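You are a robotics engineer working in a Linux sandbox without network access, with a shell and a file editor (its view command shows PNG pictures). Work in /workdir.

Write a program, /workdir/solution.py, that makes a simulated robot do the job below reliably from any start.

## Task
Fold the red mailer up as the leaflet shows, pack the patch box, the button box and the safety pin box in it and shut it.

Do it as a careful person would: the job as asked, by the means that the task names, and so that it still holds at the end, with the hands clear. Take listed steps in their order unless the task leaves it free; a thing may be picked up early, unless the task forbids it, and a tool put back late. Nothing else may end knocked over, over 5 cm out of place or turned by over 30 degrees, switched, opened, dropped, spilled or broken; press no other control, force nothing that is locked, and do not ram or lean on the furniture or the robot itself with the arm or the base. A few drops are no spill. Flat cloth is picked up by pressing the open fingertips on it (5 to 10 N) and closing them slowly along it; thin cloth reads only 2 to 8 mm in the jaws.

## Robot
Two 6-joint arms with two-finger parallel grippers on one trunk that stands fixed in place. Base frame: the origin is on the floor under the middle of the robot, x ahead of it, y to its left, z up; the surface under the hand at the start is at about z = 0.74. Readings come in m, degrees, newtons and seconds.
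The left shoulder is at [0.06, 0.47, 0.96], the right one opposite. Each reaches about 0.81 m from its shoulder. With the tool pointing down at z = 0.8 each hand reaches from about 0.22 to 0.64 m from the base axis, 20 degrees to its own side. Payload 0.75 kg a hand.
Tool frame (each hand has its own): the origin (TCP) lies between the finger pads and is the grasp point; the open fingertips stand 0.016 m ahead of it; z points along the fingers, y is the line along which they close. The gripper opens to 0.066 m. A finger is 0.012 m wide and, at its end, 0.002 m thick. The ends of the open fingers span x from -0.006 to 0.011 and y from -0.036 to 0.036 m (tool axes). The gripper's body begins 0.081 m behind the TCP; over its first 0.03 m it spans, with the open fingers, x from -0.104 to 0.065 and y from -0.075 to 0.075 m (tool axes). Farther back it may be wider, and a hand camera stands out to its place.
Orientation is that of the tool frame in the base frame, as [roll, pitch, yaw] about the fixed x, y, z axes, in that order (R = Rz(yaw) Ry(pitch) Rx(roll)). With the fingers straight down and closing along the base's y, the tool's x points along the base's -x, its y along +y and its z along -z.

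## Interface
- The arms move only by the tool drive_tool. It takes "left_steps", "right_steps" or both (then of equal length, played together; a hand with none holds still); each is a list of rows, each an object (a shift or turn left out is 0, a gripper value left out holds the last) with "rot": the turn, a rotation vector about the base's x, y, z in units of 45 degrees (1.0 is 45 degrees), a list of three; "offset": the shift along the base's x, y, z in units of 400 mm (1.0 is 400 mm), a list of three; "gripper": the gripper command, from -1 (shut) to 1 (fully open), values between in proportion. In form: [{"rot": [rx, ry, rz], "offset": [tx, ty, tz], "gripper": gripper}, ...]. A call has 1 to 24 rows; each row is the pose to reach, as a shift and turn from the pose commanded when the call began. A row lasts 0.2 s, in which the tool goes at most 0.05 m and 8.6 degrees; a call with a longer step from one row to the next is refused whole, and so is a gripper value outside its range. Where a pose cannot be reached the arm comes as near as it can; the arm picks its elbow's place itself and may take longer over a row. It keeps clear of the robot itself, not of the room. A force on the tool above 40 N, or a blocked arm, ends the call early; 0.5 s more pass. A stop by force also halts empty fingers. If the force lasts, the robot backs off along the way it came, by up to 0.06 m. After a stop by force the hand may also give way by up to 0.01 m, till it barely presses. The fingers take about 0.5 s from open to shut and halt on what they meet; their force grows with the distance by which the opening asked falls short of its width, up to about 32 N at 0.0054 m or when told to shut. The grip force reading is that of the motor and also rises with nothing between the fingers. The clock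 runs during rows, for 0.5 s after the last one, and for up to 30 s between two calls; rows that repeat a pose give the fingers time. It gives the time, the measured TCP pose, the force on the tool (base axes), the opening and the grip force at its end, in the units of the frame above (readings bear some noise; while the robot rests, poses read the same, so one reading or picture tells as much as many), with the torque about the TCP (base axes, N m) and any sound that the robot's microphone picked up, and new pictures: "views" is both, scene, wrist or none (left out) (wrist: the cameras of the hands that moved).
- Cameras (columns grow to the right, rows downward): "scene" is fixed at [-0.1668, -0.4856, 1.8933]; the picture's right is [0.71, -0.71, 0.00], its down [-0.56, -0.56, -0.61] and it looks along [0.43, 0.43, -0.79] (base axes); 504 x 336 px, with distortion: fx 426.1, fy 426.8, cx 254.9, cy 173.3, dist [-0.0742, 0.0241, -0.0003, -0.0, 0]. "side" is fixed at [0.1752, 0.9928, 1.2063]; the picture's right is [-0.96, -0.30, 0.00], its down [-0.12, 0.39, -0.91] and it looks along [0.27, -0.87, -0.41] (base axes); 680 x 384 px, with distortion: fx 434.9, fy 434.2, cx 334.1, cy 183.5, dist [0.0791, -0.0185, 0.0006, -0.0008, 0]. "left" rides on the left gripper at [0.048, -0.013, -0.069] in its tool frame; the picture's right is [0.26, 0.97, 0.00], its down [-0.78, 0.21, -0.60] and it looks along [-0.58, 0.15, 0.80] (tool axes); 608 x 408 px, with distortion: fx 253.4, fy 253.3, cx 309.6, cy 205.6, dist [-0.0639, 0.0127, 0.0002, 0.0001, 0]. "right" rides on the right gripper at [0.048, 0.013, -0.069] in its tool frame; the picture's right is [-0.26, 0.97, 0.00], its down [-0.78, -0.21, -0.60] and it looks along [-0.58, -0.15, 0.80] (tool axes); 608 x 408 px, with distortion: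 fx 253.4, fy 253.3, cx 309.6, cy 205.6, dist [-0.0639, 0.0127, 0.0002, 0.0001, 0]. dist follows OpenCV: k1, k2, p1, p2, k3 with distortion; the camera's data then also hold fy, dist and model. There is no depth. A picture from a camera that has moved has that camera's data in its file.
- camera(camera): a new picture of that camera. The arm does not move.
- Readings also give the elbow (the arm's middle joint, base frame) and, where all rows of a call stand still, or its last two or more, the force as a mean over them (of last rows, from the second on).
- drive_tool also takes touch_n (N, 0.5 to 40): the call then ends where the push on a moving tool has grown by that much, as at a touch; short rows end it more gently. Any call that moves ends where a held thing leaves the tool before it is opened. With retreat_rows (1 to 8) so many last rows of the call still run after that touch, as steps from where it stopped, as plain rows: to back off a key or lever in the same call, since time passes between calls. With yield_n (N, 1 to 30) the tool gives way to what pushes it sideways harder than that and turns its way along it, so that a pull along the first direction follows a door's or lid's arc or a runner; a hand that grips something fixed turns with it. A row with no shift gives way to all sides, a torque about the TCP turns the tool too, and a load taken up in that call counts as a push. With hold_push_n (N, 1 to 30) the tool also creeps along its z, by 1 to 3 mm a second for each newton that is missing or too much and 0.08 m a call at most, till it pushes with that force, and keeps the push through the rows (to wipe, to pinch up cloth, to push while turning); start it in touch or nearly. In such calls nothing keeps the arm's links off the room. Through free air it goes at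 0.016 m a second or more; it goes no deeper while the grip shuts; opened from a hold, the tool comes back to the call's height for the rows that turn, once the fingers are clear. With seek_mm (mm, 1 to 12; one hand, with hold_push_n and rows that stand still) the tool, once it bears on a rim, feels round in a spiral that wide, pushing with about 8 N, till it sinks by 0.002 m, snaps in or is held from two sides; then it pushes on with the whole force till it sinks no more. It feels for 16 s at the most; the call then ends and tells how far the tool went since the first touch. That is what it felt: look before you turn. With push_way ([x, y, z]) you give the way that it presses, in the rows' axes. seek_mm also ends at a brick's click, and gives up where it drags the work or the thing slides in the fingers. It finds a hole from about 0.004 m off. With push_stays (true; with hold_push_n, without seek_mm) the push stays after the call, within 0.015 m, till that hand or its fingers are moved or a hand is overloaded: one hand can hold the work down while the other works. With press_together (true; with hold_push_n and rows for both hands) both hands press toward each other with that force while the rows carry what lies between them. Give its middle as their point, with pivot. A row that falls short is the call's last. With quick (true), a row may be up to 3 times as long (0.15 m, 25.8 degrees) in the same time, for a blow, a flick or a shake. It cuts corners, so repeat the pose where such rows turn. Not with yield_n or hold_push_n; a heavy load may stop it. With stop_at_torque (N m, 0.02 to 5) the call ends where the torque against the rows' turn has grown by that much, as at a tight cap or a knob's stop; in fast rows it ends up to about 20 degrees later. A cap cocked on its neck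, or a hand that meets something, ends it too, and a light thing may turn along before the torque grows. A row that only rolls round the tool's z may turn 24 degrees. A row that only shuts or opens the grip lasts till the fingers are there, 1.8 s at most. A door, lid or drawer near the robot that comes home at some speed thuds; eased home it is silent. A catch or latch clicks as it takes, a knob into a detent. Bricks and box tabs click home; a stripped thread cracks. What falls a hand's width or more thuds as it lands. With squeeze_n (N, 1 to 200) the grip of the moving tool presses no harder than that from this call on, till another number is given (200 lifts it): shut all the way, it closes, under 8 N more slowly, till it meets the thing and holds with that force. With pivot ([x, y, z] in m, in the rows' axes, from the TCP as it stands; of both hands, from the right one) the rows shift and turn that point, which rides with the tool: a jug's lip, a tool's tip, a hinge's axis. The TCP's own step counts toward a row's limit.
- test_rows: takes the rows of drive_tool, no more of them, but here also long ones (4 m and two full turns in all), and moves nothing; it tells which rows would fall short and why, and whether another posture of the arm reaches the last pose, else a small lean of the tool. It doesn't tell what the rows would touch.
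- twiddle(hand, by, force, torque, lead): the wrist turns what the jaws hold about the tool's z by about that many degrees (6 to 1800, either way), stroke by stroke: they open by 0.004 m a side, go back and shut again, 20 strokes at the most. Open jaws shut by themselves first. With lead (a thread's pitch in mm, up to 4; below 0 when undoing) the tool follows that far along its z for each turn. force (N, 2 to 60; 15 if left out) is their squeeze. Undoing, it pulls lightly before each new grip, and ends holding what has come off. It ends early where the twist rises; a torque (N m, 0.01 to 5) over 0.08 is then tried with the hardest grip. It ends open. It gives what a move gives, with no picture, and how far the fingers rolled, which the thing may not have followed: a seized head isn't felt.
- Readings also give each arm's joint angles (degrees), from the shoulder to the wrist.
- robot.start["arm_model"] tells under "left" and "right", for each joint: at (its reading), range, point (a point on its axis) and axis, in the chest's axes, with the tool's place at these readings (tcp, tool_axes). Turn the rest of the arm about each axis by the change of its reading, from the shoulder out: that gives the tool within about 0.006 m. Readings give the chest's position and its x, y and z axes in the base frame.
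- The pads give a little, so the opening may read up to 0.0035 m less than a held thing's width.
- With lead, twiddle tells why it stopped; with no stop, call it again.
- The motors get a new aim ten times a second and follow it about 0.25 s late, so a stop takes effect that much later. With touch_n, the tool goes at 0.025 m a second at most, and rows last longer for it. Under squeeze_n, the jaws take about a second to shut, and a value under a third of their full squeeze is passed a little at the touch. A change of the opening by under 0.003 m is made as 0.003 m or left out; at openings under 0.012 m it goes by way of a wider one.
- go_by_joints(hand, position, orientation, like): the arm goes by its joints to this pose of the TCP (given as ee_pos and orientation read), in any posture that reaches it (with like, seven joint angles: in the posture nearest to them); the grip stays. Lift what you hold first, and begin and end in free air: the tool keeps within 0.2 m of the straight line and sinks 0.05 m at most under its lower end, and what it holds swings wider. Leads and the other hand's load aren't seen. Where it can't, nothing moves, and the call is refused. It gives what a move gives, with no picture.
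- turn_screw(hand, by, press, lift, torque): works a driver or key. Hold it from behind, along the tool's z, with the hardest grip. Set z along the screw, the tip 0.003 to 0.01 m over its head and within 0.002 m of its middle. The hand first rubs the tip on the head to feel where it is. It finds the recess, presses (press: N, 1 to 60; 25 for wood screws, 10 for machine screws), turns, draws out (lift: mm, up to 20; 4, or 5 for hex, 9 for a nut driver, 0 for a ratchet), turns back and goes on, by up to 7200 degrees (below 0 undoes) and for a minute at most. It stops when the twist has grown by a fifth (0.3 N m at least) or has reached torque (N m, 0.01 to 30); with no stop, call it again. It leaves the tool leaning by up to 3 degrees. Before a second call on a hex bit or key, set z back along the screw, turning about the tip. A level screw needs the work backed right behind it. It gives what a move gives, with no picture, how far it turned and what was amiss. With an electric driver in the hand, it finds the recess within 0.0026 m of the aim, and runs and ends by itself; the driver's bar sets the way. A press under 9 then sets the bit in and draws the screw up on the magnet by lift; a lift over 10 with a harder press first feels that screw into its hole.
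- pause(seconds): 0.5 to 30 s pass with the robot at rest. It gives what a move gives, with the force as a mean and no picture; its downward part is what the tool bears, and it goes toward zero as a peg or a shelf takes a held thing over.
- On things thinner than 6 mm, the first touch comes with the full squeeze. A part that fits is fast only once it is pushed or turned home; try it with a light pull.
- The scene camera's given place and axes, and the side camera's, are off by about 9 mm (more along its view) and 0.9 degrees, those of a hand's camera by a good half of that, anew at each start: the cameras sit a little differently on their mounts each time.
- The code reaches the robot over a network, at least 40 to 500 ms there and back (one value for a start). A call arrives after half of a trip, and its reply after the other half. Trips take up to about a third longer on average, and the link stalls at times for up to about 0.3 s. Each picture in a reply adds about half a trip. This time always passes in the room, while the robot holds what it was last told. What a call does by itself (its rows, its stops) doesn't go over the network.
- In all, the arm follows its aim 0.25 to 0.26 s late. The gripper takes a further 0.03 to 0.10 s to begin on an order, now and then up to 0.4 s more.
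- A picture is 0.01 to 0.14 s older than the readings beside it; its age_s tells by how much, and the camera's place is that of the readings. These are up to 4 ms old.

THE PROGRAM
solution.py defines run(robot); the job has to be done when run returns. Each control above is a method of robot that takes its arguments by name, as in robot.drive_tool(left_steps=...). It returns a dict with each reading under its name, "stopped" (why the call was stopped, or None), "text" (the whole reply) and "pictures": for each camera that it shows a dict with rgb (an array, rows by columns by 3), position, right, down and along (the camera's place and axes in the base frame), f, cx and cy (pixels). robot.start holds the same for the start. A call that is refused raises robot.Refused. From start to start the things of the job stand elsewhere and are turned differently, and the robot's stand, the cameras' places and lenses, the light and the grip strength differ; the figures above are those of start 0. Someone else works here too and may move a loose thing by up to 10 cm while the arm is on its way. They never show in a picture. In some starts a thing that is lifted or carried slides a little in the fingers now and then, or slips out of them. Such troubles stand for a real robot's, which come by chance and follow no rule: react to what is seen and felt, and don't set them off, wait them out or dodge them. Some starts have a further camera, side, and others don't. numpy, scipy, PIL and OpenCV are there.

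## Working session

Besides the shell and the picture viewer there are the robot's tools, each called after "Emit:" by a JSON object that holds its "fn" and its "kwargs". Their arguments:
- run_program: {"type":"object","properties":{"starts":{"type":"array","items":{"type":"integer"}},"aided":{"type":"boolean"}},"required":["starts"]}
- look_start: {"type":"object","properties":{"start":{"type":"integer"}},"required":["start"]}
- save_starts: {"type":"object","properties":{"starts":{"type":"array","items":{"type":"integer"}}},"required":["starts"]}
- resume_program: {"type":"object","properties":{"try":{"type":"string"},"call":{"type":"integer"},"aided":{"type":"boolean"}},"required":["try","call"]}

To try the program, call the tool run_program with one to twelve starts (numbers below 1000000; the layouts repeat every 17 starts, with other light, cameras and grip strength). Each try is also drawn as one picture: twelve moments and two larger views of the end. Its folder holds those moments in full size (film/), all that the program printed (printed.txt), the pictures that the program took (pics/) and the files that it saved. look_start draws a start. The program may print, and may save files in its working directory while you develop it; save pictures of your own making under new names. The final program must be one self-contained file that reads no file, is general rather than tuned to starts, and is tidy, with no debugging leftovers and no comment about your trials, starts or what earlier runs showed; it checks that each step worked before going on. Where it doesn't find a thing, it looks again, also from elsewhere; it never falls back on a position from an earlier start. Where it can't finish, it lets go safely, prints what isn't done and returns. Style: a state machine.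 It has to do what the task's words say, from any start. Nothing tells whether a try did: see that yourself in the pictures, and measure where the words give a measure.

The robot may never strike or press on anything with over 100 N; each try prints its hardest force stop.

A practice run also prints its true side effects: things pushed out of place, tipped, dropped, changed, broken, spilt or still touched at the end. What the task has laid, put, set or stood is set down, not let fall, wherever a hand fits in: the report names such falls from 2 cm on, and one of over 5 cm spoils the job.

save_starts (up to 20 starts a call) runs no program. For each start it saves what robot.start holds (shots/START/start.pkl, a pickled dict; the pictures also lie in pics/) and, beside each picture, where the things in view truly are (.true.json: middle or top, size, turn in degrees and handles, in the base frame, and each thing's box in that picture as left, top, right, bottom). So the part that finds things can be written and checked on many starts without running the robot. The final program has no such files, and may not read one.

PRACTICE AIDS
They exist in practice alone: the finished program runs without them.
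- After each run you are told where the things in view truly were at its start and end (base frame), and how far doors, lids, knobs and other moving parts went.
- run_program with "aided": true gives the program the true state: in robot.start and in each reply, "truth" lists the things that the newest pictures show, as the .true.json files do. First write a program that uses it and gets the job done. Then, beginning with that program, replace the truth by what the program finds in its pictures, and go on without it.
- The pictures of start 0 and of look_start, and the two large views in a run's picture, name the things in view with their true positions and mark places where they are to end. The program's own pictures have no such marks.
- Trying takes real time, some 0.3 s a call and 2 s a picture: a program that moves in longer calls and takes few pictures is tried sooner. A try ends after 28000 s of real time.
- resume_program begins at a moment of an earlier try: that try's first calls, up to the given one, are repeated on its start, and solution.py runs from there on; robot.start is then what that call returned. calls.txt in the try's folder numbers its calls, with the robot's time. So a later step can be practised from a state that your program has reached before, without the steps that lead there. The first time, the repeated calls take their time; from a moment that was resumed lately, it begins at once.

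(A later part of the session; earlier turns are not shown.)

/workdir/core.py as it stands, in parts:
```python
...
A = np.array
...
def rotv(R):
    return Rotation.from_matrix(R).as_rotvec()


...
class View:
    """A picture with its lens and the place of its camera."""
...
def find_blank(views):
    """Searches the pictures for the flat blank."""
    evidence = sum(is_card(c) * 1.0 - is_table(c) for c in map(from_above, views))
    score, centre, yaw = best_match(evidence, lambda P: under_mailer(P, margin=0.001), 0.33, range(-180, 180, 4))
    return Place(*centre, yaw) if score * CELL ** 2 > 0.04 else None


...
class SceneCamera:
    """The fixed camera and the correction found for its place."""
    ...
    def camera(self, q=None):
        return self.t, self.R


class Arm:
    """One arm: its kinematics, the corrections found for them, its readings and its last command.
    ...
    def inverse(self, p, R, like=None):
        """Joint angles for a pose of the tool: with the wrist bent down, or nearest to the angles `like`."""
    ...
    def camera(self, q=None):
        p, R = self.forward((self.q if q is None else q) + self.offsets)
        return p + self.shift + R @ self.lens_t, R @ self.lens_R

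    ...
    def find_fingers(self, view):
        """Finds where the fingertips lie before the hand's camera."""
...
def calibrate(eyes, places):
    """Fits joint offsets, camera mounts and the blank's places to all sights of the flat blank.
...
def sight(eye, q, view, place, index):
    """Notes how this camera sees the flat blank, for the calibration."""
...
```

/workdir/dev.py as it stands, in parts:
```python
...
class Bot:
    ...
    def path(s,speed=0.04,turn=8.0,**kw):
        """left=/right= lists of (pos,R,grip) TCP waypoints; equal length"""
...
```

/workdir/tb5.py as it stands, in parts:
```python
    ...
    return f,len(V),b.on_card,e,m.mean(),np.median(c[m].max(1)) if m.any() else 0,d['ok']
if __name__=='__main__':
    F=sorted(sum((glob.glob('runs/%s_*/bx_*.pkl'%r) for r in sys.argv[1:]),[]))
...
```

```bash
cd /workdir && cat src/c_arm.py; sed -n 1,64p runs/075_start72/calls.txt | cut -c1-150
```

```text
PLAY = A([0.19, 0.47, 0.42, 0.2, 0.21, 0.22])
PLAY_PER_LOAD = A([0, 0.09, 0, 0, 0, 0])
SAG_PER_LOAD = A([0, 0.205, 0.09, 0.68, 0.38, 0])
GIVE = A([0.44, 0.2, 0.2, 0.7, 0.42, 2.0])
ROLL_SHORT = A([0, 0, 0, 0, 0, 9])
TIP_IN_TOOL = A([0.0033, 0, 0.0162])
UPPER_ARM, FOREARM, HAND = A([0.05955, 0, 0.3]), 0.3, 0.1997
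OPEN = 0.066


def flipped(q):
    """The joint angles that give the same pose with the wrist bent the other way."""
    return wrap(q * [1, 1, 1, 1, -1, 1] + [0, 0, 0, 180, 0, 180])


class SceneCamera:
    """The fixed camera and the correction found for its place."""

    side, slack, blur = 'scene', (0.0012, 0.0006), (3e-4, 2e-4)
    doubts = A([0.01] * 3 + [0.015] * 3)

    def __init__(self, start):
        view = View(start['pictures']['scene'])
        self.given = self.t, self.R = view.t, view.R
        self.sights = []

    def adjust(self, v):
        self.t, self.R = self.given[0] + v[:3], rotm(v[3:]) @ self.given[1]
        return []

    def camera(self, q=None):
        return self.t, self.R


class Arm:
    """One arm: its kinematics, the corrections found for them, its readings and its last command.

    The tip frame has the tool's axes and lies midway between the very ends of the fingers."""

    slack, blur, far = (0.0007, 0.003), (3e-4, 1e-3), 0.61
    doubts = A([0.7, 0.7, 0.8, 2.0, 2.0, 4.0] + [0.002] * 3 + [0.005] * 3 + [0.01] * 3)

    def __init__(self, side, start):
        self.side, self.s = side, 1 if side == 'left' else -1
        model = start['arm_model'][side]
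        self.shoulder = A(model['point'][1]) + A(start['chest position']).round(3)
        self.limits = np.delete(A(model['range']), 2, 0)
        self.offsets, self.shift = np.zeros(6), np.zeros(3)
        self.read(start)
        view = View(start['pictures'][side])
        p, R = self.forward(self.q)
        self.lens_R, self.lens_t = R.T @ view.R, R.T @ (view.t - p)
        self.lens_given = self.lens_R, self.lens_t
        self.tip_R, self.tip_t = self.lens_R.T, self.lens_R.T @ (TIP_IN_TOOL - self.lens_t)
        self.grip, self.push = OPEN, np.zeros(3)
        self.command, self.aim, self.way, self.trim = (p, R), self.q.copy(), np.zeros(6), np.zeros(6)
        self.goal = self.tip()
        self.sights, self.finger_fits, self.clicks = [], [], 0

    def adjust(self, v):
        """Takes these corrections, and gives how badly the fingertips that were seen would then sit on the hand."""
        self.offsets, self.shift = v[:6], v[6:9]
        self.lens_t, self.lens_R = self.lens_given[1] + v[9:12], rotm(v[12:]) @ self.lens_given[0]
        return (self.lens_t + self.lens_R @ self.tip_t - TIP_IN_TOOL) / 0.0005 if self.finger_fits else []

    def chain(self, q):
        R1 = rz(-self.s * q[0])
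        R2 = R1 @ rot(EY, q[1])
        R3 = R2 @ rot(EY, q[2])
        R4 = R3 @ rz(-self.s * q[3])
        R = R4 @ rot(EY, q[4]) @ rz(-self.s * q[5])
        elbow = self.shoulder + R2 @ UPPER_ARM
        wrist = elbow + R3[:, 2] * FOREARM
        axes = A([-self.s * EZ, R1[:, 1], R1[:, 1], -self.s * R3[:, 2], R4[:, 1], -self.s * R[:, 2]])
        return A([self.shoulder, self.shoulder, elbow, wrist, wrist, wrist]), axes, wrist + R[:, 2] * HAND, R

    def forward(self, q):
        return self.chain(q)[2:]

    def jacobian(self, q):
        points, axes, p, _ = self.chain(q)
        return np.vstack([np.cross(axes, p - points).T, axes.T]) * math.radians(1)

    def inverse(self, p, R, like=None):
        """Joint angles for a pose of the tool: with the wrist bent down, or nearest to the angles `like`."""
        w = p - R[:, 2] * HAND - self.shoulder
        a, b, d = np.linalg.norm(UPPER_ARM), FOREARM, np.linalg.norm(w)
        if d > a + b:
            return None
        azimuth = math.degrees(math.atan2(w[1], w[0]))
        upper = math.degrees(math.acos(w[2] / d) - math.acos((a * a + d * d - b * b) / (2 * a * d)))
        bend = 180 - math.degrees(math.acos((a * a + b * b - d * d) / (2 * a * b)))
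        kink = math.degrees(math.atan2(UPPER_ARM[0], UPPER_ARM[2]))
        M = (rz(azimuth) @ rot(EY, upper + bend)).T @ R
        wrist = np.degrees([math.atan2(M[1, 2], M[0, 2]), math.acos(np.clip(M[2, 2], -1, 1)),
                            math.atan2(M[2, 1], -M[2, 0])])
        q = A([-self.s * azimuth, upper - kink, bend + kink,
               -self.s * wrist[0], wrist[1], -self.s * wrist[2]])
        if like is None:
            return q
        ways = [like + wrap(v - like) for v in (q, flipped(q))]
        return min(ways, key=lambda v: abs(v - like).sum())

    def read(self, reply):
        """Takes in a reply; the joint angles are sharpened by the finer reading of the tool's pose."""
        q = np.delete(A(reply[self.side + '_joint angles'], float), 2)
        seen = Rotation.from_euler('xyz', reply[self.side + '_orientation'], degrees=True).as_matrix()
        p, R = self.forward(q)
        weight = np.repeat([1 / 1e-4, 1 / 7e-4], 3)
        J = self.jacobian(q) * weight[:, None]
        miss = np.append(A(reply[self.side + '_ee_pos']) - p, rotv(seen @ R.T)) * weight
        self.q = q + np.linalg.solve(J.T @ J + np.eye(6) / 0.04 ** 2, J.T @ miss)
        self.width, self.squeeze = reply[self.side + '_width'], reply[self.side + '_grip_force']
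        self.force = A(reply[self.side + '_contact_force'])

    def camera(self, q=None):
        p, R = self.forward((self.q if q is None else q) + self.offsets)
        return p + self.shift + R @ self.lens_t, R @ self.lens_R

    def tip(self, q=None):
        p, R = self.camera(q)
        return p + R @ self.tip_t, R @ self.tip_R

    def solve(self, p, R, like=None):
        """The joint readings at which the tip frame truly has this pose, or None; the roll may fall a little short."""
        tool = R @ self.tip_R.T @ self.lens_R.T
        q = self.inverse(p - R @ self.tip_R.T @ self.tip_t - tool @ self.lens_t - self.shift, tool, like)
        if q is None:
            return None
        q = q - self.offsets
        allowed = np.clip(q, self.limits[:, 0] + 2, self.limits[:, 1] - 2)
        return allowed if np.all(abs(q - allowed) <= ROLL_SHORT) else None

    def loads(self, q):
        """The torques that the arm's own weight puts on its joints."""
        points, axes, p, R = self.chain(q)
        shoulder, elbow, wrist = points[1:4]
        masses = ((0.8, shoulder + (elbow - shoulder) * 0.7), (0.32, elbow + (wrist - elbow) * 0.35),
                  (0.42, elbow + (wrist - elbow) * 0.85), (0.115, wrist + R[:, 2] * 0.045),
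                  (0.6, p + R @ A([-0.02, 0, -0.1])))
        return A([sum(axes[j] @ np.cross(c - points[j], -9.81 * m * EZ) for m, c in masses[max(j - 1, 0):])
                  for j in range(6)])

    def give(self, q, push):
        """How far the soft joints must be commanded beyond q for the fingertips to push with this force."""
        points, axes, p, R = self.chain(q)
        return GIVE * (np.cross(axes, p + R @ TIP_IN_TOOL - points) @ push)

    def lead(self, q):
        """The tool pose to command so that the joints, which sag and trail by their friction, come to q.

        The shoulder of a hand that bears down is always led downward, lest the hand lose its hold."""
        change = q - self.aim
        moves = abs(change) > 0.04
        self.trim = np.where(moves & (change * self.way < 0), 0, self.trim)
        self.way = np.where(moves, np.sign(change), self.way)
        if self.push[2] < -7:
            self.way[1] = 1
        self.aim = np.where(moves, q, self.aim)
        load = self.loads(q)
        return self.forward(q + (PLAY + PLAY_PER_LOAD * abs(load)) * self.way - SAG_PER_LOAD * load + self.trim)

    def halt(self):
        """Notes that the robot has stopped this arm and now commands it to where it is."""
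        self.command, self.goal, self.aim = self.forward(self.q), self.tip(), self.q.copy()
        self.push, self.trim = np.zeros(3), np.zeros(6)

    def correct(self):
        """Has the next command take out what the joints of a hand in free air are still short of."""
        q = self.solve(*self.goal, self.aim)
        miss = q - self.q
        off = abs(miss) > 0.07
        self.trim = np.where(off, np.where(miss * self.way > 0, self.trim + miss, 0), self.trim)
        self.way, self.aim = np.where(off, np.sign(miss), self.way), q

    def reaches(self, poses):
        """Whether the hand can go through these poses in turn, away from its limits, the stand and the leaflet."""
        q = None
        for p, R, *_ in poses:
            q = self.solve(p, R, q)
            if q is None or q[1] > 64 or q[2] < 28 or abs(q[4]) < 12 or abs(q[5]) > 166:
                return False
            x, _, z = (p + HAND_POINTS @ R.T).T
            if np.any((x < 0.2) & (z < 0.845)) or np.any(x > self.far + 0.3 * (z - TABLE)):
                return False
        return True

    def find_fingers(self, view):
        """Finds where the fingertips lie before the hand's camera."""
        fits = [fit_pose(view, self.tip_R, self.tip_t + A([across, 0, deeper]), lambda eye: finger_edges(self.width),
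                         finger_on_light, (40, 25, 12, 6, 3), (0.005, 0.01))
                for across, deeper in itertools.product((0, -0.006, 0.006), (0, -0.009, 0.009))]
        fit = max(filter(None, fits), key=lambda found: found['hits'], default=None)
        if fit and fit['hits'] > 60:
            self.finger_fits.append(np.append(fit['t'], rotv(fit['R'] @ self.lens_given[0])))
            usual = np.median(self.finger_fits, 0)
            self.tip_R, self.tip_t = rotm(usual[3:]) @ self.lens_given[0].T, usual[:3]
            self.goal = self.tip(self.aim)


def calibrate(eyes, places):
    """Fits joint offsets, camera mounts and the blank's places to all sights of the flat blank.

    Gives the places and by how much the sights still disagree."""
    cuts = np.cumsum([len(eye.doubts) for eye in eyes])

    def shifted(x):
        return [Place(p.x + dx / 100, p.y + dy / 100, p.yaw + turn)
                for p, (dx, dy, turn) in zip(places, x[cuts[-1]:].reshape(-1, 3))]

    def misses(x):
        moved, out = shifted(x), [x[:cuts[-1]], x[cuts[-1]:] / 10]
        for eye, v in zip(eyes, np.split(x, cuts)):
            out.append(eye.adjust(v * eye.doubts))
            for q, index, fit, root in eye.sights:
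                t, R = eye.camera(q)
                dR = R.T @ moved[index].R @ fit['R'].T
                out.append(root @ np.append(R.T @ (moved[index].t - t) - dR @ fit['t'], rotv(dR)))
        return np.concatenate(out)

    best = least_squares(misses, np.zeros(cuts[-1] + 3 * len(places)), loss='soft_l1', f_scale=2, max_nfev=100)
    return shifted(best.x), math.sqrt(np.mean(misses(best.x)[len(best.x):] ** 2))


def sight(eye, q, view, place, index):
    """Notes how this camera sees the flat blank, for the calibration."""
    fit = fit_blank(view, place)
    if fit:
        spread = np.linalg.inv(fit['info']) * 0.8 ** 2 + np.diag(np.repeat(eye.blur, 3) ** 2)
        eye.sights.append((q, index, fit, np.linalg.cholesky(np.linalg.inv(spread)).T))
    return fit


def hand_points(gap):
    """Points on the fingers and the body of a hand, in its tip frame."""
    points = [(x, s * (gap * 500 + y), -d) for d in range(0, 98, 6) for s in (1, -1)
              for x in np.linspace(-4.9 - 0.357 * d, 4.9 + 0.205 * d, 5) for y in (0.097 * d, 2.3 + 0.415 * d)]
    for low, high in (((-32, -77, -127), (32, 77, -97)), ((-104, -22, -150), (-30, 22, -97)),
                      ((32, -28, -115), (65, 28, -85))):
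        points += itertools.product(*(np.linspace(a, b, (b - a) // 9 + 2) for a, b in zip(low, high)))
    return A(points) / 1000


HAND_POINTS = hand_points(OPEN)


class Rig:
    """Both arms, moved along paths of their true fingertips."""

    def __init__(self, robot):
        self.robot = robot
        self.left, self.right = Arm('left', robot.start), Arm('right', robot.start)
        self.arms, self.locking = (self.left, self.right), None

    def listen(self, reply):
        """Counts the clicks in a reply for the hand that is locking its side wall."""
        if self.locking:
            self.locking.clicks += sum(line.count('click') for line in re.findall('heard.*', reply.get('text', '')))
        return reply

    def take(self, reply):
        for arm in self.arms:
            arm.read(reply)
        return self.listen(reply)

    def wait(self, seconds):
        self.take(self.robot.pause(seconds=seconds))

    def look(self, *eyes):
        self.wait(0.5)
        views = [View(self.listen(self.robot.camera(camera=eye.side))['pictures'][eye.side]) for eye in eyes]
        for eye, view in zip(eyes, views):
            (view.t, view.R), view.slack = eye.camera(), eye.slack
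        return views

    def move(self, arm, *path, step=0.025, turn=6.0, carrying=False, **options):
        """Goes through waypoints (point, axes, opening, push); None keeps a value, and no push is none."""
        rows, last = [], (*arm.goal, arm.grip, arm.push)
        for leg, point in enumerate(path, 1):
            p0, R0, grip0, push0 = last
            p, R, grip, push = last = [old if new is None else new for new, old in zip((*point, np.zeros(3)), last)]
            count = math.ceil(max(1, np.linalg.norm(p - p0) / step, turn_between(R0, R) / turn,
                                  np.linalg.norm(push - push0) / 6) - 1e-3)
            shares = np.arange(1, count + 1) / count
            if leg == len(path):
                shares = np.append(shares[:-1], 1 - A([0.45, 0.15, 0]) / count)
            for s in shares:
                pose = p0 + (p - p0) * s, rotm(rotv(R @ R0.T) * s) @ R0
                q = arm.solve(*pose, rows[-1][1] if rows else arm.aim)
                if q is None:
                    raise Stopped(arm, f'the {arm.side} hand cannot reach {pose[0].round(3)}')
                rows.append((pose, q, grip0 + (grip - grip0) * s, push0 + (push - push0) * s))
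        first, size = 0, math.ceil(len(rows) / math.ceil(len(rows) / 24))
        while first < len(rows):
            (p0, R0), steps = arm.command, []
            for arm.goal, q, arm.grip, arm.push in rows[first:first + size]:
                arm.command = p, R = self.within_row(arm.command, arm.lead(q + arm.give(q, arm.push)))
                steps.append(dict(offset=((p - p0) / 0.4).tolist(), rot=(rotv(R @ R0.T) / math.radians(45)).tolist(),
                                  gripper=float(np.clip(2 * arm.grip / OPEN - 1, -1, 1))))
            reply = self.take(self.robot.drive_tool(**{arm.side + '_steps': steps}, **options))
            if not reply['stopped'] and 'short by' not in reply['text']:
                first += size
                continue
            row = re.search(r'row (\d+).*held thing', reply['stopped'] or '')
            if carrying or not row:
                raise self.halted(arm, reply['stopped'])
            self.recover(arm)
            first = min(first + int(row.group(1)), len(rows) - 1)

    def other(self, arm):
        return self.left if arm is self.right else self.right

    def halted(self, arm, why):
        """Notes that a move has ended early; a stop of one arm halts both."""
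        for each in self.arms if why else [arm]:
            each.halt()
        return Stopped(arm, why or f'the {arm.side} hand fell short')

    def recover(self, arm):
        """After a stop that came only from card settling in the jaws, gives both arms their commands back."""
        other = self.other(arm)
        pose = *other.goal, None, other.push
        other.halt()
        self.move(other, pose, step=0.005)
        self.jump(arm, arm.tip(), arm.q)

    @staticmethod
    def within_row(old, new):
        share = min(1, 0.049 / (np.linalg.norm(new[0] - old[0]) + 1e-9),
                    8.5 / (turn_between(old[1], new[1]) + 1e-9))
        return old[0] + (new[0] - old[0]) * share, rotm(rotv(new[1] @ old[1].T) * share) @ old[1]

    def jump(self, arm, pose, like=None):
        """Goes by the joints through free air; afterwards the commanded pose is known exactly."""
        q = arm.solve(*pose[:2], like)
        if q is None:
            raise Stopped(arm, f'the {arm.side} hand cannot reach {pose[0].round(3)}')
        arm.aim, arm.trim = arm.q.copy(), np.zeros(6)
        tool, axes = arm.lead(q)
        try:
            reply = self.take(self.robot.go_by_joints(
                hand=arm.side, position=tool.tolist(), like=np.insert(q, 2, 0).tolist(),
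                orientation=Rotation.from_matrix(axes).as_euler('xyz', degrees=True).tolist()))
        except self.robot.Refused as refusal:
            arm.aim = arm.q.copy()
            raise Stopped(arm, str(refusal)) from refusal
        if reply['stopped']:
            raise self.halted(arm, reply['stopped'])
        arm.command, arm.goal, arm.push = (tool, axes), tuple(pose[:2]), np.zeros(3)

    def settle(self, arm):
        """Takes out what is left of the error of a hand that hangs in free air."""
        for allowed in (0.001, 0.001, 0.0012, 0.0015, 0.002, 0.0025):
            p, R = arm.tip()
            if np.linalg.norm(p - arm.goal[0]) < allowed and turn_between(R, arm.goal[1]) < 1.2:
                return
            arm.correct()
            self.move(arm, (None, None, None))


1 1.3 s go_by_joints
2 3.7 s go_by_joints
3 4.8 s pause
4 4.9 s camera
5 8.4 s go_by_joints
6 9.5 s pause
7 9.6 s camera
8 11.1 s go_by_joints
9 12.3 s pause
10 12.4 s camera
11 14.4 s go_by_joints
12 15.5 s pause
13 15.6 s camera
14 17.4 s go_by_joints
15 18.5 s pause
16 18.6 s camera
17 21.0 s go_by_joints
18 22.1 s pause
19 22.2 s camera
20 25.8 s go_by_joints
21 27.0 s pause
22 27.1 s camera
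23 31.0 s go_by_joints
24 32.1 s pause
25 32.3 s camera
26 36.5 s go_by_joints
27 37.7 s pause
28 37.8 s camera
29 40.3 s go_by_joints
30 42.8 s go_by_joints
31 43.9 s pause
32 44.0 s camera
33 45.4 s go_by_joints
34 46.6 s pause
35 46.7 s camera
36 48.4 s go_by_joints
37 49.5 s pause
38 49.6 s camera
39 51.3 s go_by_joints
40 52.4 s pause
41 52.5 s camera
42 54.9 s go_by_joints
43 56.0 s pause
44 56.2 s camera
45 59.8 s go_by_joints
46 60.9 s pause
47 61.1 s camera
48 63.9 s go_by_joints
49 65.0 s pause
50 65.1 s camera
51 68.9 s go_by_joints
52 69.8 s go_by_joints
53 70.9 s pause
54 71.0 s camera
55 74.2 s go_by_joints
56 75.3 s pause
57 75.4 s camera
58 76.9 s go_by_joints
59 78.0 s pause
60 78.2 s camera
61 80.0 s go_by_joints
62 81.2 s pause
63 81.3 s camera
64 83.1 s go_by_joints
```

Emit:
{"fn": "save_starts", "kwargs": {"starts": [72]}}

```text
shots/72: start.pkl, pics/000_scene.true.json, pics/000_right.true.json, pics/000_left.true.json, pics/000_side.true.json
```

```bash
cd /workdir && cat runs/075_start72/pics/007_left.json | head -40; ls runs/075_start72/pics/*.png | xargs -n1 basename | tr '\n' ' '; sed -n '/^def fit_blank/,/^def /p;/^def find_blank/,/^def /p' solution.py; cat cs.py; cat dev2.py | head -120
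```

```text
{"position": [0.3121, 0.3926, 1.0398], "right": [-0.0089, 0.999, -0.045], "down": [0.6908, 0.0387, 0.722], "along": [0.723, -0.0247, -0.6904], "f": 253.4, "cx": 309.6, "cy": 205.6, "fy": 253.3, "dist": [-0.0639, 0.0127, 0.0002, 0.0001, 0], "model": "radial", "age_s": 0.042}000_left.png 000_right.png 000_scene.png 000_side.png 004_scene.png 007_left.png 011_left.png 014_left.png 018_left.png 021_left.png 025_left.png 029_left.png 033_left.png 038_right.png 041_right.png 045_right.png 048_right.png 052_right.png 056_right.png 059_scene.png 064_scene.png 067_left.png 071_left.png 074_left.png 078_left.png 081_left.png 085_left.png 089_left.png 093_left.png 098_right.png 101_right.png 105_right.png 108_right.png 112_right.png 115_right.png 119_scene.png 123_scene.png 126_left.png 130_left.png 133_left.png 136_left.png 140_left.png 143_left.png 147_left.png 150_left.png 155_right.png 158_right.png 162_right.png 165_right.png 168_right.png 172_right.png 175_scene.png 179_scene.png 182_left.png 185_left.png 188_left.png 192_left.png 195_left.png 199_left.png 202_left.png 205_left.png 210_right.png 213_right.png 216_right.png 219_right.png 223_right.png 226_right.png 229_scene.png 233_scene.png 236_left.png 239_left.png 242_left.png 245_left.png 249_left.png 252_left.png 255_left.png 259_left.png 263_right.png 266_right.png 269_right.png 273_right.png 276_right.png 279_right.png 282_scene.png 286_scene.png 289_left.png 292_left.png 295_left.png 298_left.png 301_left.png 305_left.png 308_left.png 311_left.png 315_right.png 319_right.png 322_right.png 325_right.png 328_right.png 331_right.png 334_scene.png def fit_blank(view, place):
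    """The pose of the flat blank in the camera's frame, if enough of its outline is seen."""
    fit = fit_pose(view, view.R.T @ place.R, view.R.T @ (place.t - view.t), blank_edges, card_on_table,
                   (40, 25, 14, 8, 4, 3), (0.04, 0.15))
    return fit if fit and fit['hits'] > 70 and fit['hits'] > 0.85 * fit['found'] else None


def finger_edges(width):
def find_blank(views):
    """Searches the pictures for the flat blank."""
    evidence = sum(is_card(c) * 1.0 - is_table(c) for c in map(from_above, views))
    score, centre, yaw = best_match(evidence, lambda P: under_mailer(P, margin=0.001), 0.33, range(-180, 180, 4))
    return Place(*centre, yaw) if score * CELL ** 2 > 0.04 else None


def bare_table(view):
"cs.py run ck : calibration residuals"
import sys,pickle,lab,solution
from solution import *
np.set_printoptions(precision=1,suppress=True,linewidth=170)
i,o=pickle.load(open(lab.rd(sys.argv[1])+'/ck_%04d.pkl'%int(sys.argv[2]),'rb')); J=lab.thaw(o,vars(solution))
for eye in (J.scene,J.left,J.right):
    if eye.side!='scene':
        print(eye.side,'off',eye.offsets,'shift',eye.shift*1e3,'lens',(eye.lens_t-eye.lens_given[1])*1e3,np.degrees(rotv(eye.lens_R@eye.lens_given[0].T)),'tip',(eye.lens_t+eye.lens_R@eye.tip_t)*1e3,np.degrees(rotv(eye.lens_R@eye.tip_R)))
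        F=A(eye.finger_fits); print(np.c_[F[:,:3]*1e3,np.degrees(F[:,3:])])
    for q,index,fit,root in eye.sights:
        t,R=eye.camera(q); pl=J.places[index]; dR=R.T@pl.R@fit['R'].T; v=np.append(R.T@(pl.t-t)-dR@fit['t'],rotv(dR))
        print(eye.side,index,fit['hits'],fit['found'],'z',root@v,'mm',(pl.t-t-R@fit['t'])*1e3,'deg',np.degrees(R@v[3:]))
# appended to the real program in dev builds: logging, truth comparison, checkpoints
import sys; sys.path.insert(0,'/workdir')
import lab, pickle, time
NAMES={'front':'front wall','back':'back wall','lid':'lid','tuck':'tuck flap'}
for _s,_w in (('l','left'),('r','right')):
    NAMES.update({_s+'fe':_w+' front ear',_s+'be':_w+' back ear',_s+'w':_w+' lid wing',_s+'o':_w+' outer wall',_s+'t':_w+' wall top',_s+'i':_w+' inner wall'})
def exact_place(T):
    m=T['red mailer']; pl=Place(m['centre'][0],m['centre'][1],m['yaw']+90); U=[(0,0)]; V=[m['centre'][:2]]
    for n,u in (('front wall',(-59,0)),('back wall',(59,0)),('left outer wall',(0,98.3)),('right outer wall',(0,-98.3))):
        if n in T: U.append(u); V.append(T[n]['pivot'][:2])
    U=A(U)/1000; V=A(V); f=least_squares(lambda x:np.append((U@rz(x[2])[:2,:2].T+x[:2]-V).ravel(),(x[2]-pl.yaw)*.001),[pl.x,pl.y,pl.yaw]); return Place(*f.x)
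_fs,_fm=fit_shape,fit_mailer; LAST=[None]
def fit_shape(*a): LAST[0]=_fs(*a); return LAST[0]
def fit_mailer(*a):
    r=_fm(*a); x,sp,hit=LAST[0]; return r|dict(hits=int(hit.sum()),sought=len(hit),vague=max(sp[0],sp[1],sp[2]/500))
class Dev(Job):
    def true(self):
        P=self.rig.robot; return {k:P.ALL[n]['now'] for k,n in NAMES.items() if n in P.ALL}
    def perr(self):
        T=self.rig.robot.ALL
        if 'red mailer' not in T: return '(%.3f %.3f %.0f)'%(self.place.x,self.place.y,self.place.yaw)
        e=exact_place(T); return '(%.3f %.3f %.0f) err %.1f %.1f %.1f'%(e.x,e.y,e.yaw,*e.local(self.place.t)[:2],self.place.yaw-e.yaw)+(' tilt%d'%T['red mailer']['tilt'] if T['red mailer']['tilt'] else '')
    def survey(self,*arms,**g):
        P=self.rig.robot; before=(self.place,dict(self.angles)); look=self.rig.look; got=[]
        self.rig.look=lambda *e:(got.append(look(*e)),got[-1])[1]
        try: best=super().survey(*arms,**g)
        except Unseen:
            print('   [%d] UNSEEN'%P.n); pickle.dump(dict(n=P.n,views=[dict(v.__dict__,rgb=v.rgb.astype('uint8')) for v in got[0]],place=before[0].__dict__,angles=before[1],guess=g,true=self.true(),T=dict(P.ALL)),open('sv_%04d.pkl'%P.n,'wb')); raise
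        finally: del self.rig.look
        t=self.true(); ks=[k for k in self.angles if k in g or (k in('front','back','lid') and abs(self.angles[k])>3) or abs(t.get(k,self.angles[k])-self.angles[k])>5]
        print('   [%d] survey %s h%d/%d v%.1f '%(P.n,self.perr(),best['hits'],best['sought'],best['vague']*1000)+' '.join('%s=%.0f%s'%(k,self.angles[k],'/%.0f'%t[k] if k in t else '') for k in ks))
        pickle.dump(dict(n=P.n,views=[dict(v.__dict__,rgb=v.rgb.astype('uint8')) for v in got[0]],place=before[0].__dict__,angles=before[1],guess=g,true=t,T=dict(P.ALL)),open('sv_%04d.pkl'%P.n,'wb'))
        return best
    def pinches(self,arm,a,b):
        ok=super().pinches(arm,a,b); print('   [%d] width %.1f%s'%(self.rig.robot.n,arm.width*1000,'' if ok else ' !!')); return ok
    def take_sights(self,c):
        ok=super().take_sights(c); print('   sights',[len(e.sights) for e in (self.scene,*self.rig.arms)],'fingers',[len(a.finger_fits) for a in self.rig.arms],'miss %.2f'%MISS[-1] if MISS else '',self.place and self.perr(),self.left.offsets,self.right.offsets); return ok
    def boxes(self):
        T=self.rig.robot.ALL; out=[]
        for b in self.cartons:
            if b.centre is None: continue
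            s='%s (%.3f %.3f %.0f)'%(b.name[:3],*b.centre[:2],wrap(b.yaw,180))
            if b.name in T: t=T[b.name]; s+=' err %s'%np.append((b.centre-t['centre'])*1e3,wrap(b.yaw-t['yaw'],180)).round()+(' tilt%d'%t['tilt'] if t.get('tilt') else '')
            out.append(s)
        return '; '.join(out)
    def attempt(self,state):
        name=state.name; P=self.rig.robot
        if name=='look at the mailer': super().attempt(state); return
        i=[s[0] for s in self.states()].index(name)
        if STOP and name==STOP: raise Trouble('dev stop')
        print('[%d] t=%.0f #%d %s'%(P.n,P.time,i,name)); lab.save2(self,P.n,i)
        ok=super().attempt(state)
        if 'box' in name: print('   ',self.boxes())
        if not ok: print('   FAILED',name,' '.join('%s=%.0f'%kv for kv in self.true().items() if abs(kv[1])>3))
        return ok
MISS=[]; _cal=calibrate
def calibrate(*a):
    r=_cal(*a); MISS.append(r[1]); return r
def recal(job):
    if job.places:
        job.places,m=calibrate((job.scene,*job.rig.arms),job.places); print('recal %.2f'%m)
        for a in job.rig.arms: a.goal=a.tip(a.aim)
_settle=Rig.settle; SET=[]
def _s(self,arm):
    log=[]; mv=self.move
    def note(): log.append(dict(n=self.robot.n,side=arm.side,e=arm.tip()[0]-arm.goal[0],q=arm.q.copy(),aim=arm.solve(*arm.goal,arm.aim),way=arm.way.copy(),trim=arm.trim.copy(),cmd=arm.inverse(*arm.command,arm.q),load=arm.loads(arm.q)))
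    self.move=lambda *a,**k:(mv(*a,**k),note()); note()
    try: _settle(self,arm)
    finally: del self.move
    SET.append(log); pickle.dump(SET,open('settle.pkl','wb'))
    if np.linalg.norm(log[-1]['e'])>.0025: print('   [%d] unsettled'%self.robot.n,log[-1]['e']*1e3)
Rig.settle=_s
def body(P):
    PROXY.append(P)
    if RESUME:
        job,i=lab.load2(*RESUME,P,globals()); job.holds={k:(globals()[v[0]],v[1][-2::-1]) if isinstance(v[0],str) else v for k,v in job.holds.items()}; [a.__dict__.setdefault('clicks',2*(job.angles[a.side[0]+'i']>80)) for a in job.rig.arms]; job.__dict__.setdefault('misses',0); job.rig.__dict__.setdefault('locking',None); [b.__dict__.setdefault('on_card',b.centre is not None and b.centre[2]>.7495) for b in job.cartons]; job.work(i if START is None else START)
    else: Dev(P).work()
def run(robot): lab.main(robot,body)
_fit=Carton.fit; PROXY=[]
def _cfit(self,views,centre,yaw,held=False):
    ok=_fit(self,views,centre,yaw,held)
    if PROXY:
        P=PROXY[0]; pickle.dump(dict(views=[dict(v.__dict__,rgb=v.rgb.astype('uint8')) for v in views],name=self.name,centre=centre,yaw=yaw,held=held,ok=ok,T=P.ALL.get(self.name)),open('bx_%04d_%s.pkl'%(P.n,self.name[:3]),'wb'))
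        if not ok: print('   [%d] no fit %s'%(P.n,self.name))
    return ok
Carton.fit=_cfit
```

```bash
cd /workdir && cat > oc.py <<'E'
"oc.py run_start [first last] : offline replay of the first calibration from the saved pictures"
import sys,glob,json,pickle,os,core
from core import *
np.set_printoptions(precision=1,suppress=True,linewidth=190)
def load(f):
    d=json.load(open(f[:-4]+'.json')); d['rgb']=cv2.imread(f)[...,::-1].copy(); return d
def replay(d,verbose=True,nth=0):
    n=d.split('start')[1]
    S=pickle.load(open('shots/%s/start.pkl'%n,'rb'))
    eyes=scene,L,R=SceneCamera(S),Arm('left',S),Arm('right',S)
    fs=[f for f in sorted(glob.glob(d+'/pics/*.png'),key=lambda f:int(os.path.basename(f).split('_')[0])) if '/000_' not in f]
    sc=[i for i,f in enumerate(fs) if 'scene' in f]
    fs=fs[sc[2*nth]:sc[2*nth+1]+1]; looks=[]
    for f in fs:
        v=View(load(f)); eye=dict(scene=scene,left=L,right=R)[f.split('_')[-1][:-4]]; q=None
        if eye is not scene:
            Rt=v.R@eye.lens_given[0].T; q=eye.inverse(v.t-Rt@eye.lens_given[1],Rt); eye.q=eye.aim=q; eye.find_fingers(v)
        v.slack=eye.slack; looks.append((eye,q,v))
    place=find_blank([looks[0][2]]); places=[place]
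    for _ in range(2):
        for e in eyes: e.sights=[]
        got=[]
        for e,q,v in looks:
            v.t,v.R=e.camera(q); got.append(sight(e,q,v,places[0],0))
        places,miss=calibrate(eyes,places)
        if verbose: print('miss %.2f'%miss,[len(e.sights) for e in eyes],places[0].x,places[0].y,places[0].yaw,[int(bool(g)) for g in got])
    if verbose:
      for eye in eyes:
        if eye.side!='scene':
            print(eye.side,'off',eye.offsets,'shift',eye.shift*1e3,'lens',(eye.lens_t-eye.lens_given[1])*1e3,np.degrees(rotv(eye.lens_R@eye.lens_given[0].T)),'tip',(eye.lens_t+eye.lens_R@eye.tip_t)*1e3,np.degrees(rotv(eye.lens_R@eye.tip_R)))
            F=A(eye.finger_fits); print(np.c_[F[:,:3]*1e3,np.degrees(F[:,3:])] if len(F) else 'no fingers')
        for q,index,fit,root in eye.sights:
            t,R=eye.camera(q); pl=places[index]; dR=R.T@pl.R@fit['R'].T; v=np.append(R.T@(pl.t-t)-dR@fit['t'],rotv(dR))
            print(eye.side,index,fit['hits'],fit['found'],'z',root@v,'mm',(pl.t-t-R@fit['t'])*1e3,'deg',np.degrees(R@v[3:]))
    return eyes,looks,places,miss
if __name__=='__main__': replay(sys.argv[1],nth=int(sys.argv[2]) if sys.argv[2:] else 0)
E
python3 oc.py runs/075_start72; sed -n '/^class Job/,$p' solution.py
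```

```text
miss 0.29 [2, 0, 5] 0.4208647618818205 0.3274333870630769 1.923297110292008 [1, 0, 0, 0, 0, 0, 0, 0, 0, 1, 1, 1, 1, 0, 1, 1]
miss 0.29 [2, 0, 5] 0.4208294008604449 0.32745066348720825 1.9287737814947938 [1, 0, 0, 0, 0, 0, 0, 0, 0, 1, 1, 1, 1, 0, 1, 1]
scene 0 326 335 z [-0.   0.   0.1 -0.1 -0.1  0. ] mm [ 0.  -0.  -0.1] deg [ 0. -0.  0.]
scene 0 332 333 z [ 0. -0. -0. -0.  0. -0.] mm [-0.   0.   0.1] deg [-0.  0. -0.]
left off [ 0.  0.  0.  0. -0. -0.] shift [-0. -0.  0.] lens [-6.9  0.8 10.9] [ 0. -0.  0.] tip [ 3.4 -0.  16.1] [ 0.3  0.1 -0.1]
[[  2.  -12.4  83.1   0.2  -0.   -0.3]
 [  2.1 -12.4  83.1   0.1  -0.1  -0.3]
 [  2.1 -12.4  83.1   0.2  -0.1  -0.3]
 [  2.1 -12.4  83.1   0.2  -0.2  -0.2]
 [  2.1 -12.4  83.1   0.1  -0.2  -0.3]
 [  2.1 -12.4  83.1   0.2  -0.1  -0.2]
 [  2.1 -12.4  83.    0.2  -0.2  -0.2]
 [  2.1 -12.4  83.1   0.2  -0.3  -0.3]]
right off [ 0.5  0.  -0.1 -1.1 -1.2  1.4] shift [-0.2  0.3 -0.9] lens [-1.5 -0.1  0. ] [ 0.2 -0.3  0. ] tip [ 2.8  0.1 16.3] [ 0.  -0.2 -0.5]
[[ -0.8 -15.6  95.3   0.    0.2  -0.3]
 [ -0.8 -15.6  95.2   0.1   0.4  -0.4]
 [ -0.8 -15.6  95.2   0.1   0.4  -0.3]
 [ -0.8 -15.6  95.2   0.    0.5  -0.3]
 [ -0.8 -15.6  95.2   0.1   0.5  -0.3]]
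right 0 277 277 z [ 0.  -0.3  0.4 -0.1  0.   0.3] mm [-0.   0.  -0.2] deg [ 0.  0. -0.]
right 0 252 253 z [-0.3  0.5  0.4 -0.5 -0.2 -0.4] mm [0.4 0.2 0. ] deg [ 0.  -0.1  0. ]
right 0 288 292 z [ 0.2 -0.2  0.7  0.1  0.3 -0.2] mm [-0.1  0.2 -0.3] deg [0. 0. 0.]
right 0 238 250 z [-0.1  0.1 -0.6 -0.2  0.   0.2] mm [-0.1 -0.2  0.1] deg [0. 0. 0.]
right 0 170 172 z [ 0.5  0.4 -0.2  0.2 -0.  -0. ] mm [-0.2 -0.1  0.1] deg [-0. -0. -0.]
class Job(Folds, Boxes):
    """The state machine.

    When a state's step works, the next state follows. When it fails, the creases that it may have changed are
    measured again, and its fallback state follows, or else the same one."""

    def states(self):
        L, R = self.left, self.right
        patch, button, pins = self.cartons
        table = [State('find the blank', self.take_sights, [(8, 6)]), State('find the boxes', self.find_boxes)]
        table += [State(f'set the {box.name} aside', self.park, [box]) for box in (button, patch, pins)]
        table += [State('slide the blank', self.bring_to_station, [], []),
                  State('measure the blank', self.take_sights, [(4, 8)]),
                  State('lift the wing', self.lift_wing, [], []),
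                  State('fold the back wall', self.fold_back_wall, [], ['back', 'lid'], 'lift the wing'),
                  State('lift the front edge', self.lift_front_edge, [], []),
                  State('fold the front wall', self.fold_front_wall, [], ['front'], 'lift the front edge'),
                  State('shift the tray', self.shift_tray, [], [])]
        table += [State(f'fold the {arm.side} {wall} ear', self.fold_ear, [arm, wall], [arm.side[0] + wall[0] + 'e'])
                  for arm in (L, R) for wall in ('front', 'back')]
        table += [State('lean the lid back', self.lean_lid_back, [R], []),
                  State('right the front wall', self.right_front_wall, [R], [])]
        for arm in (R, L):
            wall, creases = f'the {arm.side} wall', [arm.side[0] + k for k in 'oti']
            table += [State('raise ' + wall, self.raise_side_wall, [arm], creases[:1]),
                      State('roll ' + wall, self.roll_side_wall, [arm], creases),
                      State('lock ' + wall, self.lock_side_wall, [arm], creases, 'roll ' + wall)]
        table += [State('press the right wall home', self.lock_side_wall, [R], [])]
        for box in (patch, button):
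            table += [State(f'pack the {box.name}', self.pack, [box], []),
                      State(f'stow the {box.name}', self.stow, [box], [])]
        table += [State(f'pack the {pins.name}', self.pack, [pins], []),
                  State('tidy the row of boxes', self.tidy_row, [], []),
                  State('fold the tuck flap', self.fold_tuck, [R], ['tuck']),
                  State('fold the right wing', self.fold_wing, [R], ['rw']),
                  State('fold the left wing', self.fold_wing, [L], ['lw']),
                  State('see that the lid is open', self.lift_lid, [R], ['lid', 'tuck']),
                  State('shut the lid', self.shut_lid, [L], ['lid', 'tuck'], 'see that the lid is open')]
        return table

    def bring_to_station(self):
        """Slides the blank to where both hands can work on its front and back walls."""
        for slack in (1, 1, 1.1, 1.2, 1.3):
            self.drag(self.station)
            if self.place.near(self.station, 0.009 * slack, 3 * slack):
                return True
        return False

    def attempt(self, state):
        """Runs the step of a state, and frees the hand if that is stopped."""
        try:
            return state.step(*state.arguments)
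        except Stopped as stop:
            print(f'Stopped while trying to {state.name}: {stop}')
            self.put_back()
            self.back_off(stop.arm)
        except Unseen:
            if state.creases is None:
                raise
        return False

    def work(self, index=0):
        table = self.states()
        names, failures = [state.name for state in table], collections.Counter()
        try:
            while index < len(table):
                state = table[index]
                self.misses = failures[state.name]
                if self.attempt(state):
                    index += 1
                    continue
                failures[state.name] += 1
                if failures[state.name] == TRIES:
                    raise Trouble(f'could not {state.name}')
                if state.creases is not None:
                    self.attempt(State('look at the mailer', self.review, [state.creases]))
                index = names.index(state.fallback or state.name)
        except (Trouble, Stopped) as trouble:
            print(f'Gave up: {trouble}. Not done: {", ".join(names[index:])}.')
        self.finish()

    def finish(self):
        """Lets go of everything and takes both hands away."""
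        for step, arguments in ((self.put_back, []), (self.hands_off, []), (self.rest, [self.left]),
                                (self.rest, [self.right])):
            try:
                step(*arguments)
            except Stopped as stop:
                print(f'Stopped while taking the hands away: {stop}')


def run(robot):
    Job(robot).work()
```

```bash
cd /workdir && python3 - <<'E'
import cv2,numpy as np
P='runs/075_start72/pics/'
ims=[cv2.imread(P+n+'.png') for n in ('007_left','011_left','018_left','038_right')]
cv2.imwrite('v/a.png',np.vstack([np.hstack(ims[:2]),np.hstack(ims[2:])]))
E
sed -n '/^def finger_edges/,/^def /p' solution.py
```

```text
def finger_edges(width):
    """The edges of both fingertips that the hand's camera sees, in the frame of the tips."""
    points, along, outward = [], [], []
    for s in (1, -1):
        mirror = A([1, s, 1])
        for start, d, steps in (([4.86, 2.29, 0], [0.205, 0.415, -1], np.linspace(3, 25, 12)),
                                ([-4.86, 0, 0], [-0.357, 0.097, -1], np.linspace(3, 25, 12)),
                                ([-4.86, 0, 0], [1, 0, 0], np.linspace(1.5, 8.2, 10))):
            for k in steps:
                p = A(start) + A(d) * k
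                points.append((p / 1000 + EY * width / 2) * mirror)
                along.append(A(d) * mirror)
                outward.append(unit(p - [0, 2, -8]) * mirror)
    return A(points), A(along), A(outward)


def fit_shape(views, shape, x, slack, reaches):
```

View /workdir/v/a.png

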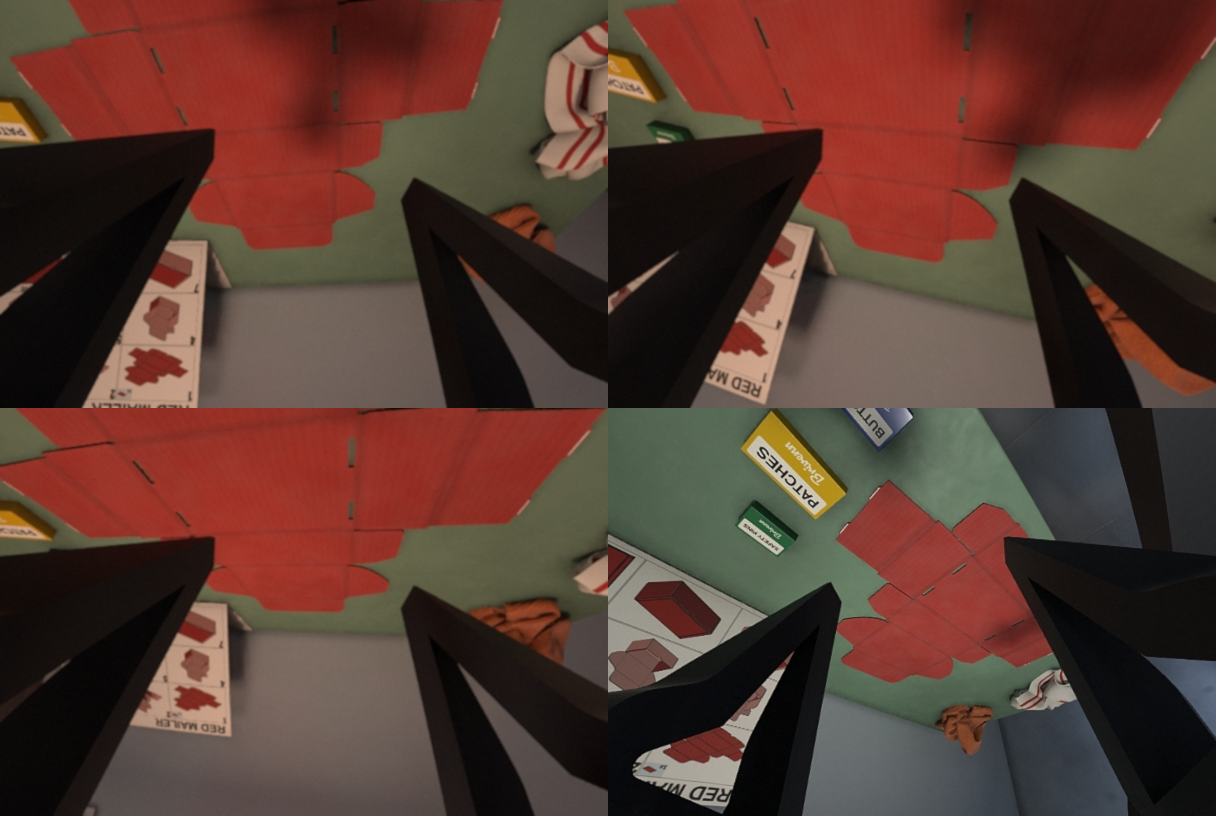

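Emit:
{"fn": "save_starts", "kwargs": {"starts": [1000,1001,1002,1003,1004,1005,1006,1007,1008,1009,1010,1011,1012,1013,1014,1015,1016,1017,1018,1019]}}

```text
shots/1000: start.pkl, pics/000_scene.true.json, pics/000_right.true.json, pics/000_left.true.json, pics/000_side.true.json
shots/1001: start.pkl, pics/000_scene.true.json, pics/000_right.true.json, pics/000_left.true.json, pics/000_side.true.json
shots/1002: start.pkl, pics/000_scene.true.json, pics/000_right.true.json, pics/000_left.true.json, pics/000_side.true.json
shots/1003: start.pkl, pics/000_scene.true.json, pics/000_right.true.json, pics/000_left.true.json, pics/000_side.true.json
shots/1004: start.pkl, pics/000_scene.true.json, pics/000_right.true.json, pics/000_left.true.json, pics/000_side.true.json
shots/1005: start.pkl, pics/000_scene.true.json, pics/000_right.true.json, pics/000_left.true.json, pics/000_side.true.json
shots/1006: start.pkl, pics/000_scene.true.json, pics/000_right.true.json, pics/000_left.true.json, pics/000_side.true.json
shots/1007: start.pkl, pics/000_scene.true.json, pics/000_right.true.json, pics/000_left.true.json, pics/000_side.true.json
shots/1008: start.pkl, pics/000_scene.true.json, pics/000_right.true.json, pics/000_left.true.json, pics/000_side.true.json
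shots/1009: start.pkl, pics/000_scene.true.json, pics/000_right.true.json, pics/000_left.true.json, pics/000_side.true.json
shots/1010: start.pkl, pics/000_scene.true.json, pics/000_right.true.json, pics/000_left.true.json, pics/000_side.true.json
shots/1011: start.pkl, pics/000_scene.true.json, pics/000_right.true.json, pics/000_left.true.json, pics/000_side.true.json
shots/1012: start.pkl, pics/000_scene.true.json, pics/000_right.true.json, pics/000_left.true.json, pics/000_side.true.json
shots/1013: start.pkl, pics/000_scene.true.json, pics/000_right.true.json, pics/000_left.true.json, pics/000_side.true.json
shots/1014: start.pkl, pics/000_scene.true.json, pics/000_right.true.json, pics/000_left.true.json, pics/000_side.true.json
shots/1015: start.pkl, pics/000_scene.true.json, pics/000_right.true.json, pics/000_left.true.json, pics/000_side.true.json
shots/1016: start.pkl, pics/000_scene.true.json, pics/000_right.true.json, pics/000_left.true.json, pics/000_side.true.json
shots/1017: start.pkl, pics/000_scene.true.json, pics/000_right.true.json, pics/000_left.true.json, pics/000_side.true.json
shots/1018: start.pkl, pics/000_scene.true.json, pics/000_right.true.json, pics/000_left.true.json, pics/000_side.true.json
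shots/1019: start.pkl, pics/000_scene.true.json, pics/000_right.true.json, pics/000_left.true.json, pics/000_side.true.json
```

Emit:
{"fn": "save_starts", "kwargs": {"starts": [1020,1021,1022,1023,1024,1025,1026,1027,1028,1029,1030,1031,1032,1033,1034,1035,1036,1037,1038,1039]}}

```text
shots/1020: start.pkl, pics/000_scene.true.json, pics/000_right.true.json, pics/000_left.true.json, pics/000_side.true.json
shots/1021: start.pkl, pics/000_scene.true.json, pics/000_right.true.json, pics/000_left.true.json, pics/000_side.true.json
shots/1022: start.pkl, pics/000_scene.true.json, pics/000_right.true.json, pics/000_left.true.json, pics/000_side.true.json
shots/1023: start.pkl, pics/000_scene.true.json, pics/000_right.true.json, pics/000_left.true.json, pics/000_side.true.json
shots/1024: start.pkl, pics/000_scene.true.json, pics/000_right.true.json, pics/000_left.true.json, pics/000_side.true.json
shots/1025: start.pkl, pics/000_scene.true.json, pics/000_right.true.json, pics/000_left.true.json, pics/000_side.true.json
shots/1026: start.pkl, pics/000_scene.true.json, pics/000_right.true.json, pics/000_left.true.json, pics/000_side.true.json
shots/1027: start.pkl, pics/000_scene.true.json, pics/000_right.true.json, pics/000_left.true.json, pics/000_side.true.json
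shots/1028: start.pkl, pics/000_scene.true.json, pics/000_right.true.json, pics/000_left.true.json, pics/000_side.true.json
shots/1029: start.pkl, pics/000_scene.true.json, pics/000_right.true.json, pics/000_left.true.json, pics/000_side.true.json
shots/1030: start.pkl, pics/000_scene.true.json, pics/000_right.true.json, pics/000_left.true.json, pics/000_side.true.json
shots/1031: start.pkl, pics/000_scene.true.json, pics/000_right.true.json, pics/000_left.true.json, pics/000_side.true.json
shots/1032: start.pkl, pics/000_scene.true.json, pics/000_right.true.json, pics/000_left.true.json, pics/000_side.true.json
shots/1033: start.pkl, pics/000_scene.true.json, pics/000_right.true.json, pics/000_left.true.json, pics/000_side.true.json
shots/1034: start.pkl, pics/000_scene.true.json, pics/000_right.true.json, pics/000_left.true.json, pics/000_side.true.json
shots/1035: start.pkl, pics/000_scene.true.json, pics/000_right.true.json, pics/000_left.true.json, pics/000_side.true.json
shots/1036: start.pkl, pics/000_scene.true.json, pics/000_right.true.json, pics/000_left.true.json, pics/000_side.true.json
shots/1037: start.pkl, pics/000_scene.true.json, pics/000_right.true.json, pics/000_left.true.json, pics/000_side.true.json
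shots/1038: start.pkl, pics/000_scene.true.json, pics/000_right.true.json, pics/000_left.true.json, pics/000_side.true.json
shots/1039: start.pkl, pics/000_scene.true.json, pics/000_right.true.json, pics/000_left.true.json, pics/000_side.true.json
```

Emit:
{"fn": "save_starts", "kwargs": {"starts": [1040,1041,1042,1043,1044,1045,1046,1047,1048,1049,1050,1051,1052,1053,1054,1055,1056,1057,1058,1059]}}

```text
shots/1040: start.pkl, pics/000_scene.true.json, pics/000_right.true.json, pics/000_left.true.json, pics/000_side.true.json
shots/1041: start.pkl, pics/000_scene.true.json, pics/000_right.true.json, pics/000_left.true.json, pics/000_side.true.json
shots/1042: start.pkl, pics/000_scene.true.json, pics/000_right.true.json, pics/000_left.true.json, pics/000_side.true.json
shots/1043: start.pkl, pics/000_scene.true.json, pics/000_right.true.json, pics/000_left.true.json, pics/000_side.true.json
shots/1044: start.pkl, pics/000_scene.true.json, pics/000_right.true.json, pics/000_left.true.json, pics/000_side.true.json
shots/1045: start.pkl, pics/000_scene.true.json, pics/000_right.true.json, pics/000_left.true.json, pics/000_side.true.json
shots/1046: start.pkl, pics/000_scene.true.json, pics/000_right.true.json, pics/000_left.true.json, pics/000_side.true.json
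shots/1047: start.pkl, pics/000_scene.true.json, pics/000_right.true.json, pics/000_left.true.json, pics/000_side.true.json
shots/1048: start.pkl, pics/000_scene.true.json, pics/000_right.true.json, pics/000_left.true.json, pics/000_side.true.json
shots/1049: start.pkl, pics/000_scene.true.json, pics/000_right.true.json, pics/000_left.true.json, pics/000_side.true.json
shots/1050: start.pkl, pics/000_scene.true.json, pics/000_right.true.json, pics/000_left.true.json, pics/000_side.true.json
shots/1051: start.pkl, pics/000_scene.true.json, pics/000_right.true.json, pics/000_left.true.json, pics/000_side.true.json
shots/1052: start.pkl, pics/000_scene.true.json, pics/000_right.true.json, pics/000_left.true.json, pics/000_side.true.json
shots/1053: start.pkl, pics/000_scene.true.json, pics/000_right.true.json, pics/000_left.true.json, pics/000_side.true.json
shots/1054: start.pkl, pics/000_scene.true.json, pics/000_right.true.json, pics/000_left.true.json, pics/000_side.true.json
shots/1055: start.pkl, pics/000_scene.true.json, pics/000_right.true.json, pics/000_left.true.json, pics/000_side.true.json
shots/1056: start.pkl, pics/000_scene.true.json, pics/000_right.true.json, pics/000_left.true.json, pics/000_side.true.json
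shots/1057: start.pkl, pics/000_scene.true.json, pics/000_right.true.json, pics/000_left.true.json, pics/000_side.true.json
shots/1058: start.pkl, pics/000_scene.true.json, pics/000_right.true.json, pics/000_left.true.json, pics/000_side.true.json
shots/1059: start.pkl, pics/000_scene.true.json, pics/000_right.true.json, pics/000_left.true.json, pics/000_side.true.json
```

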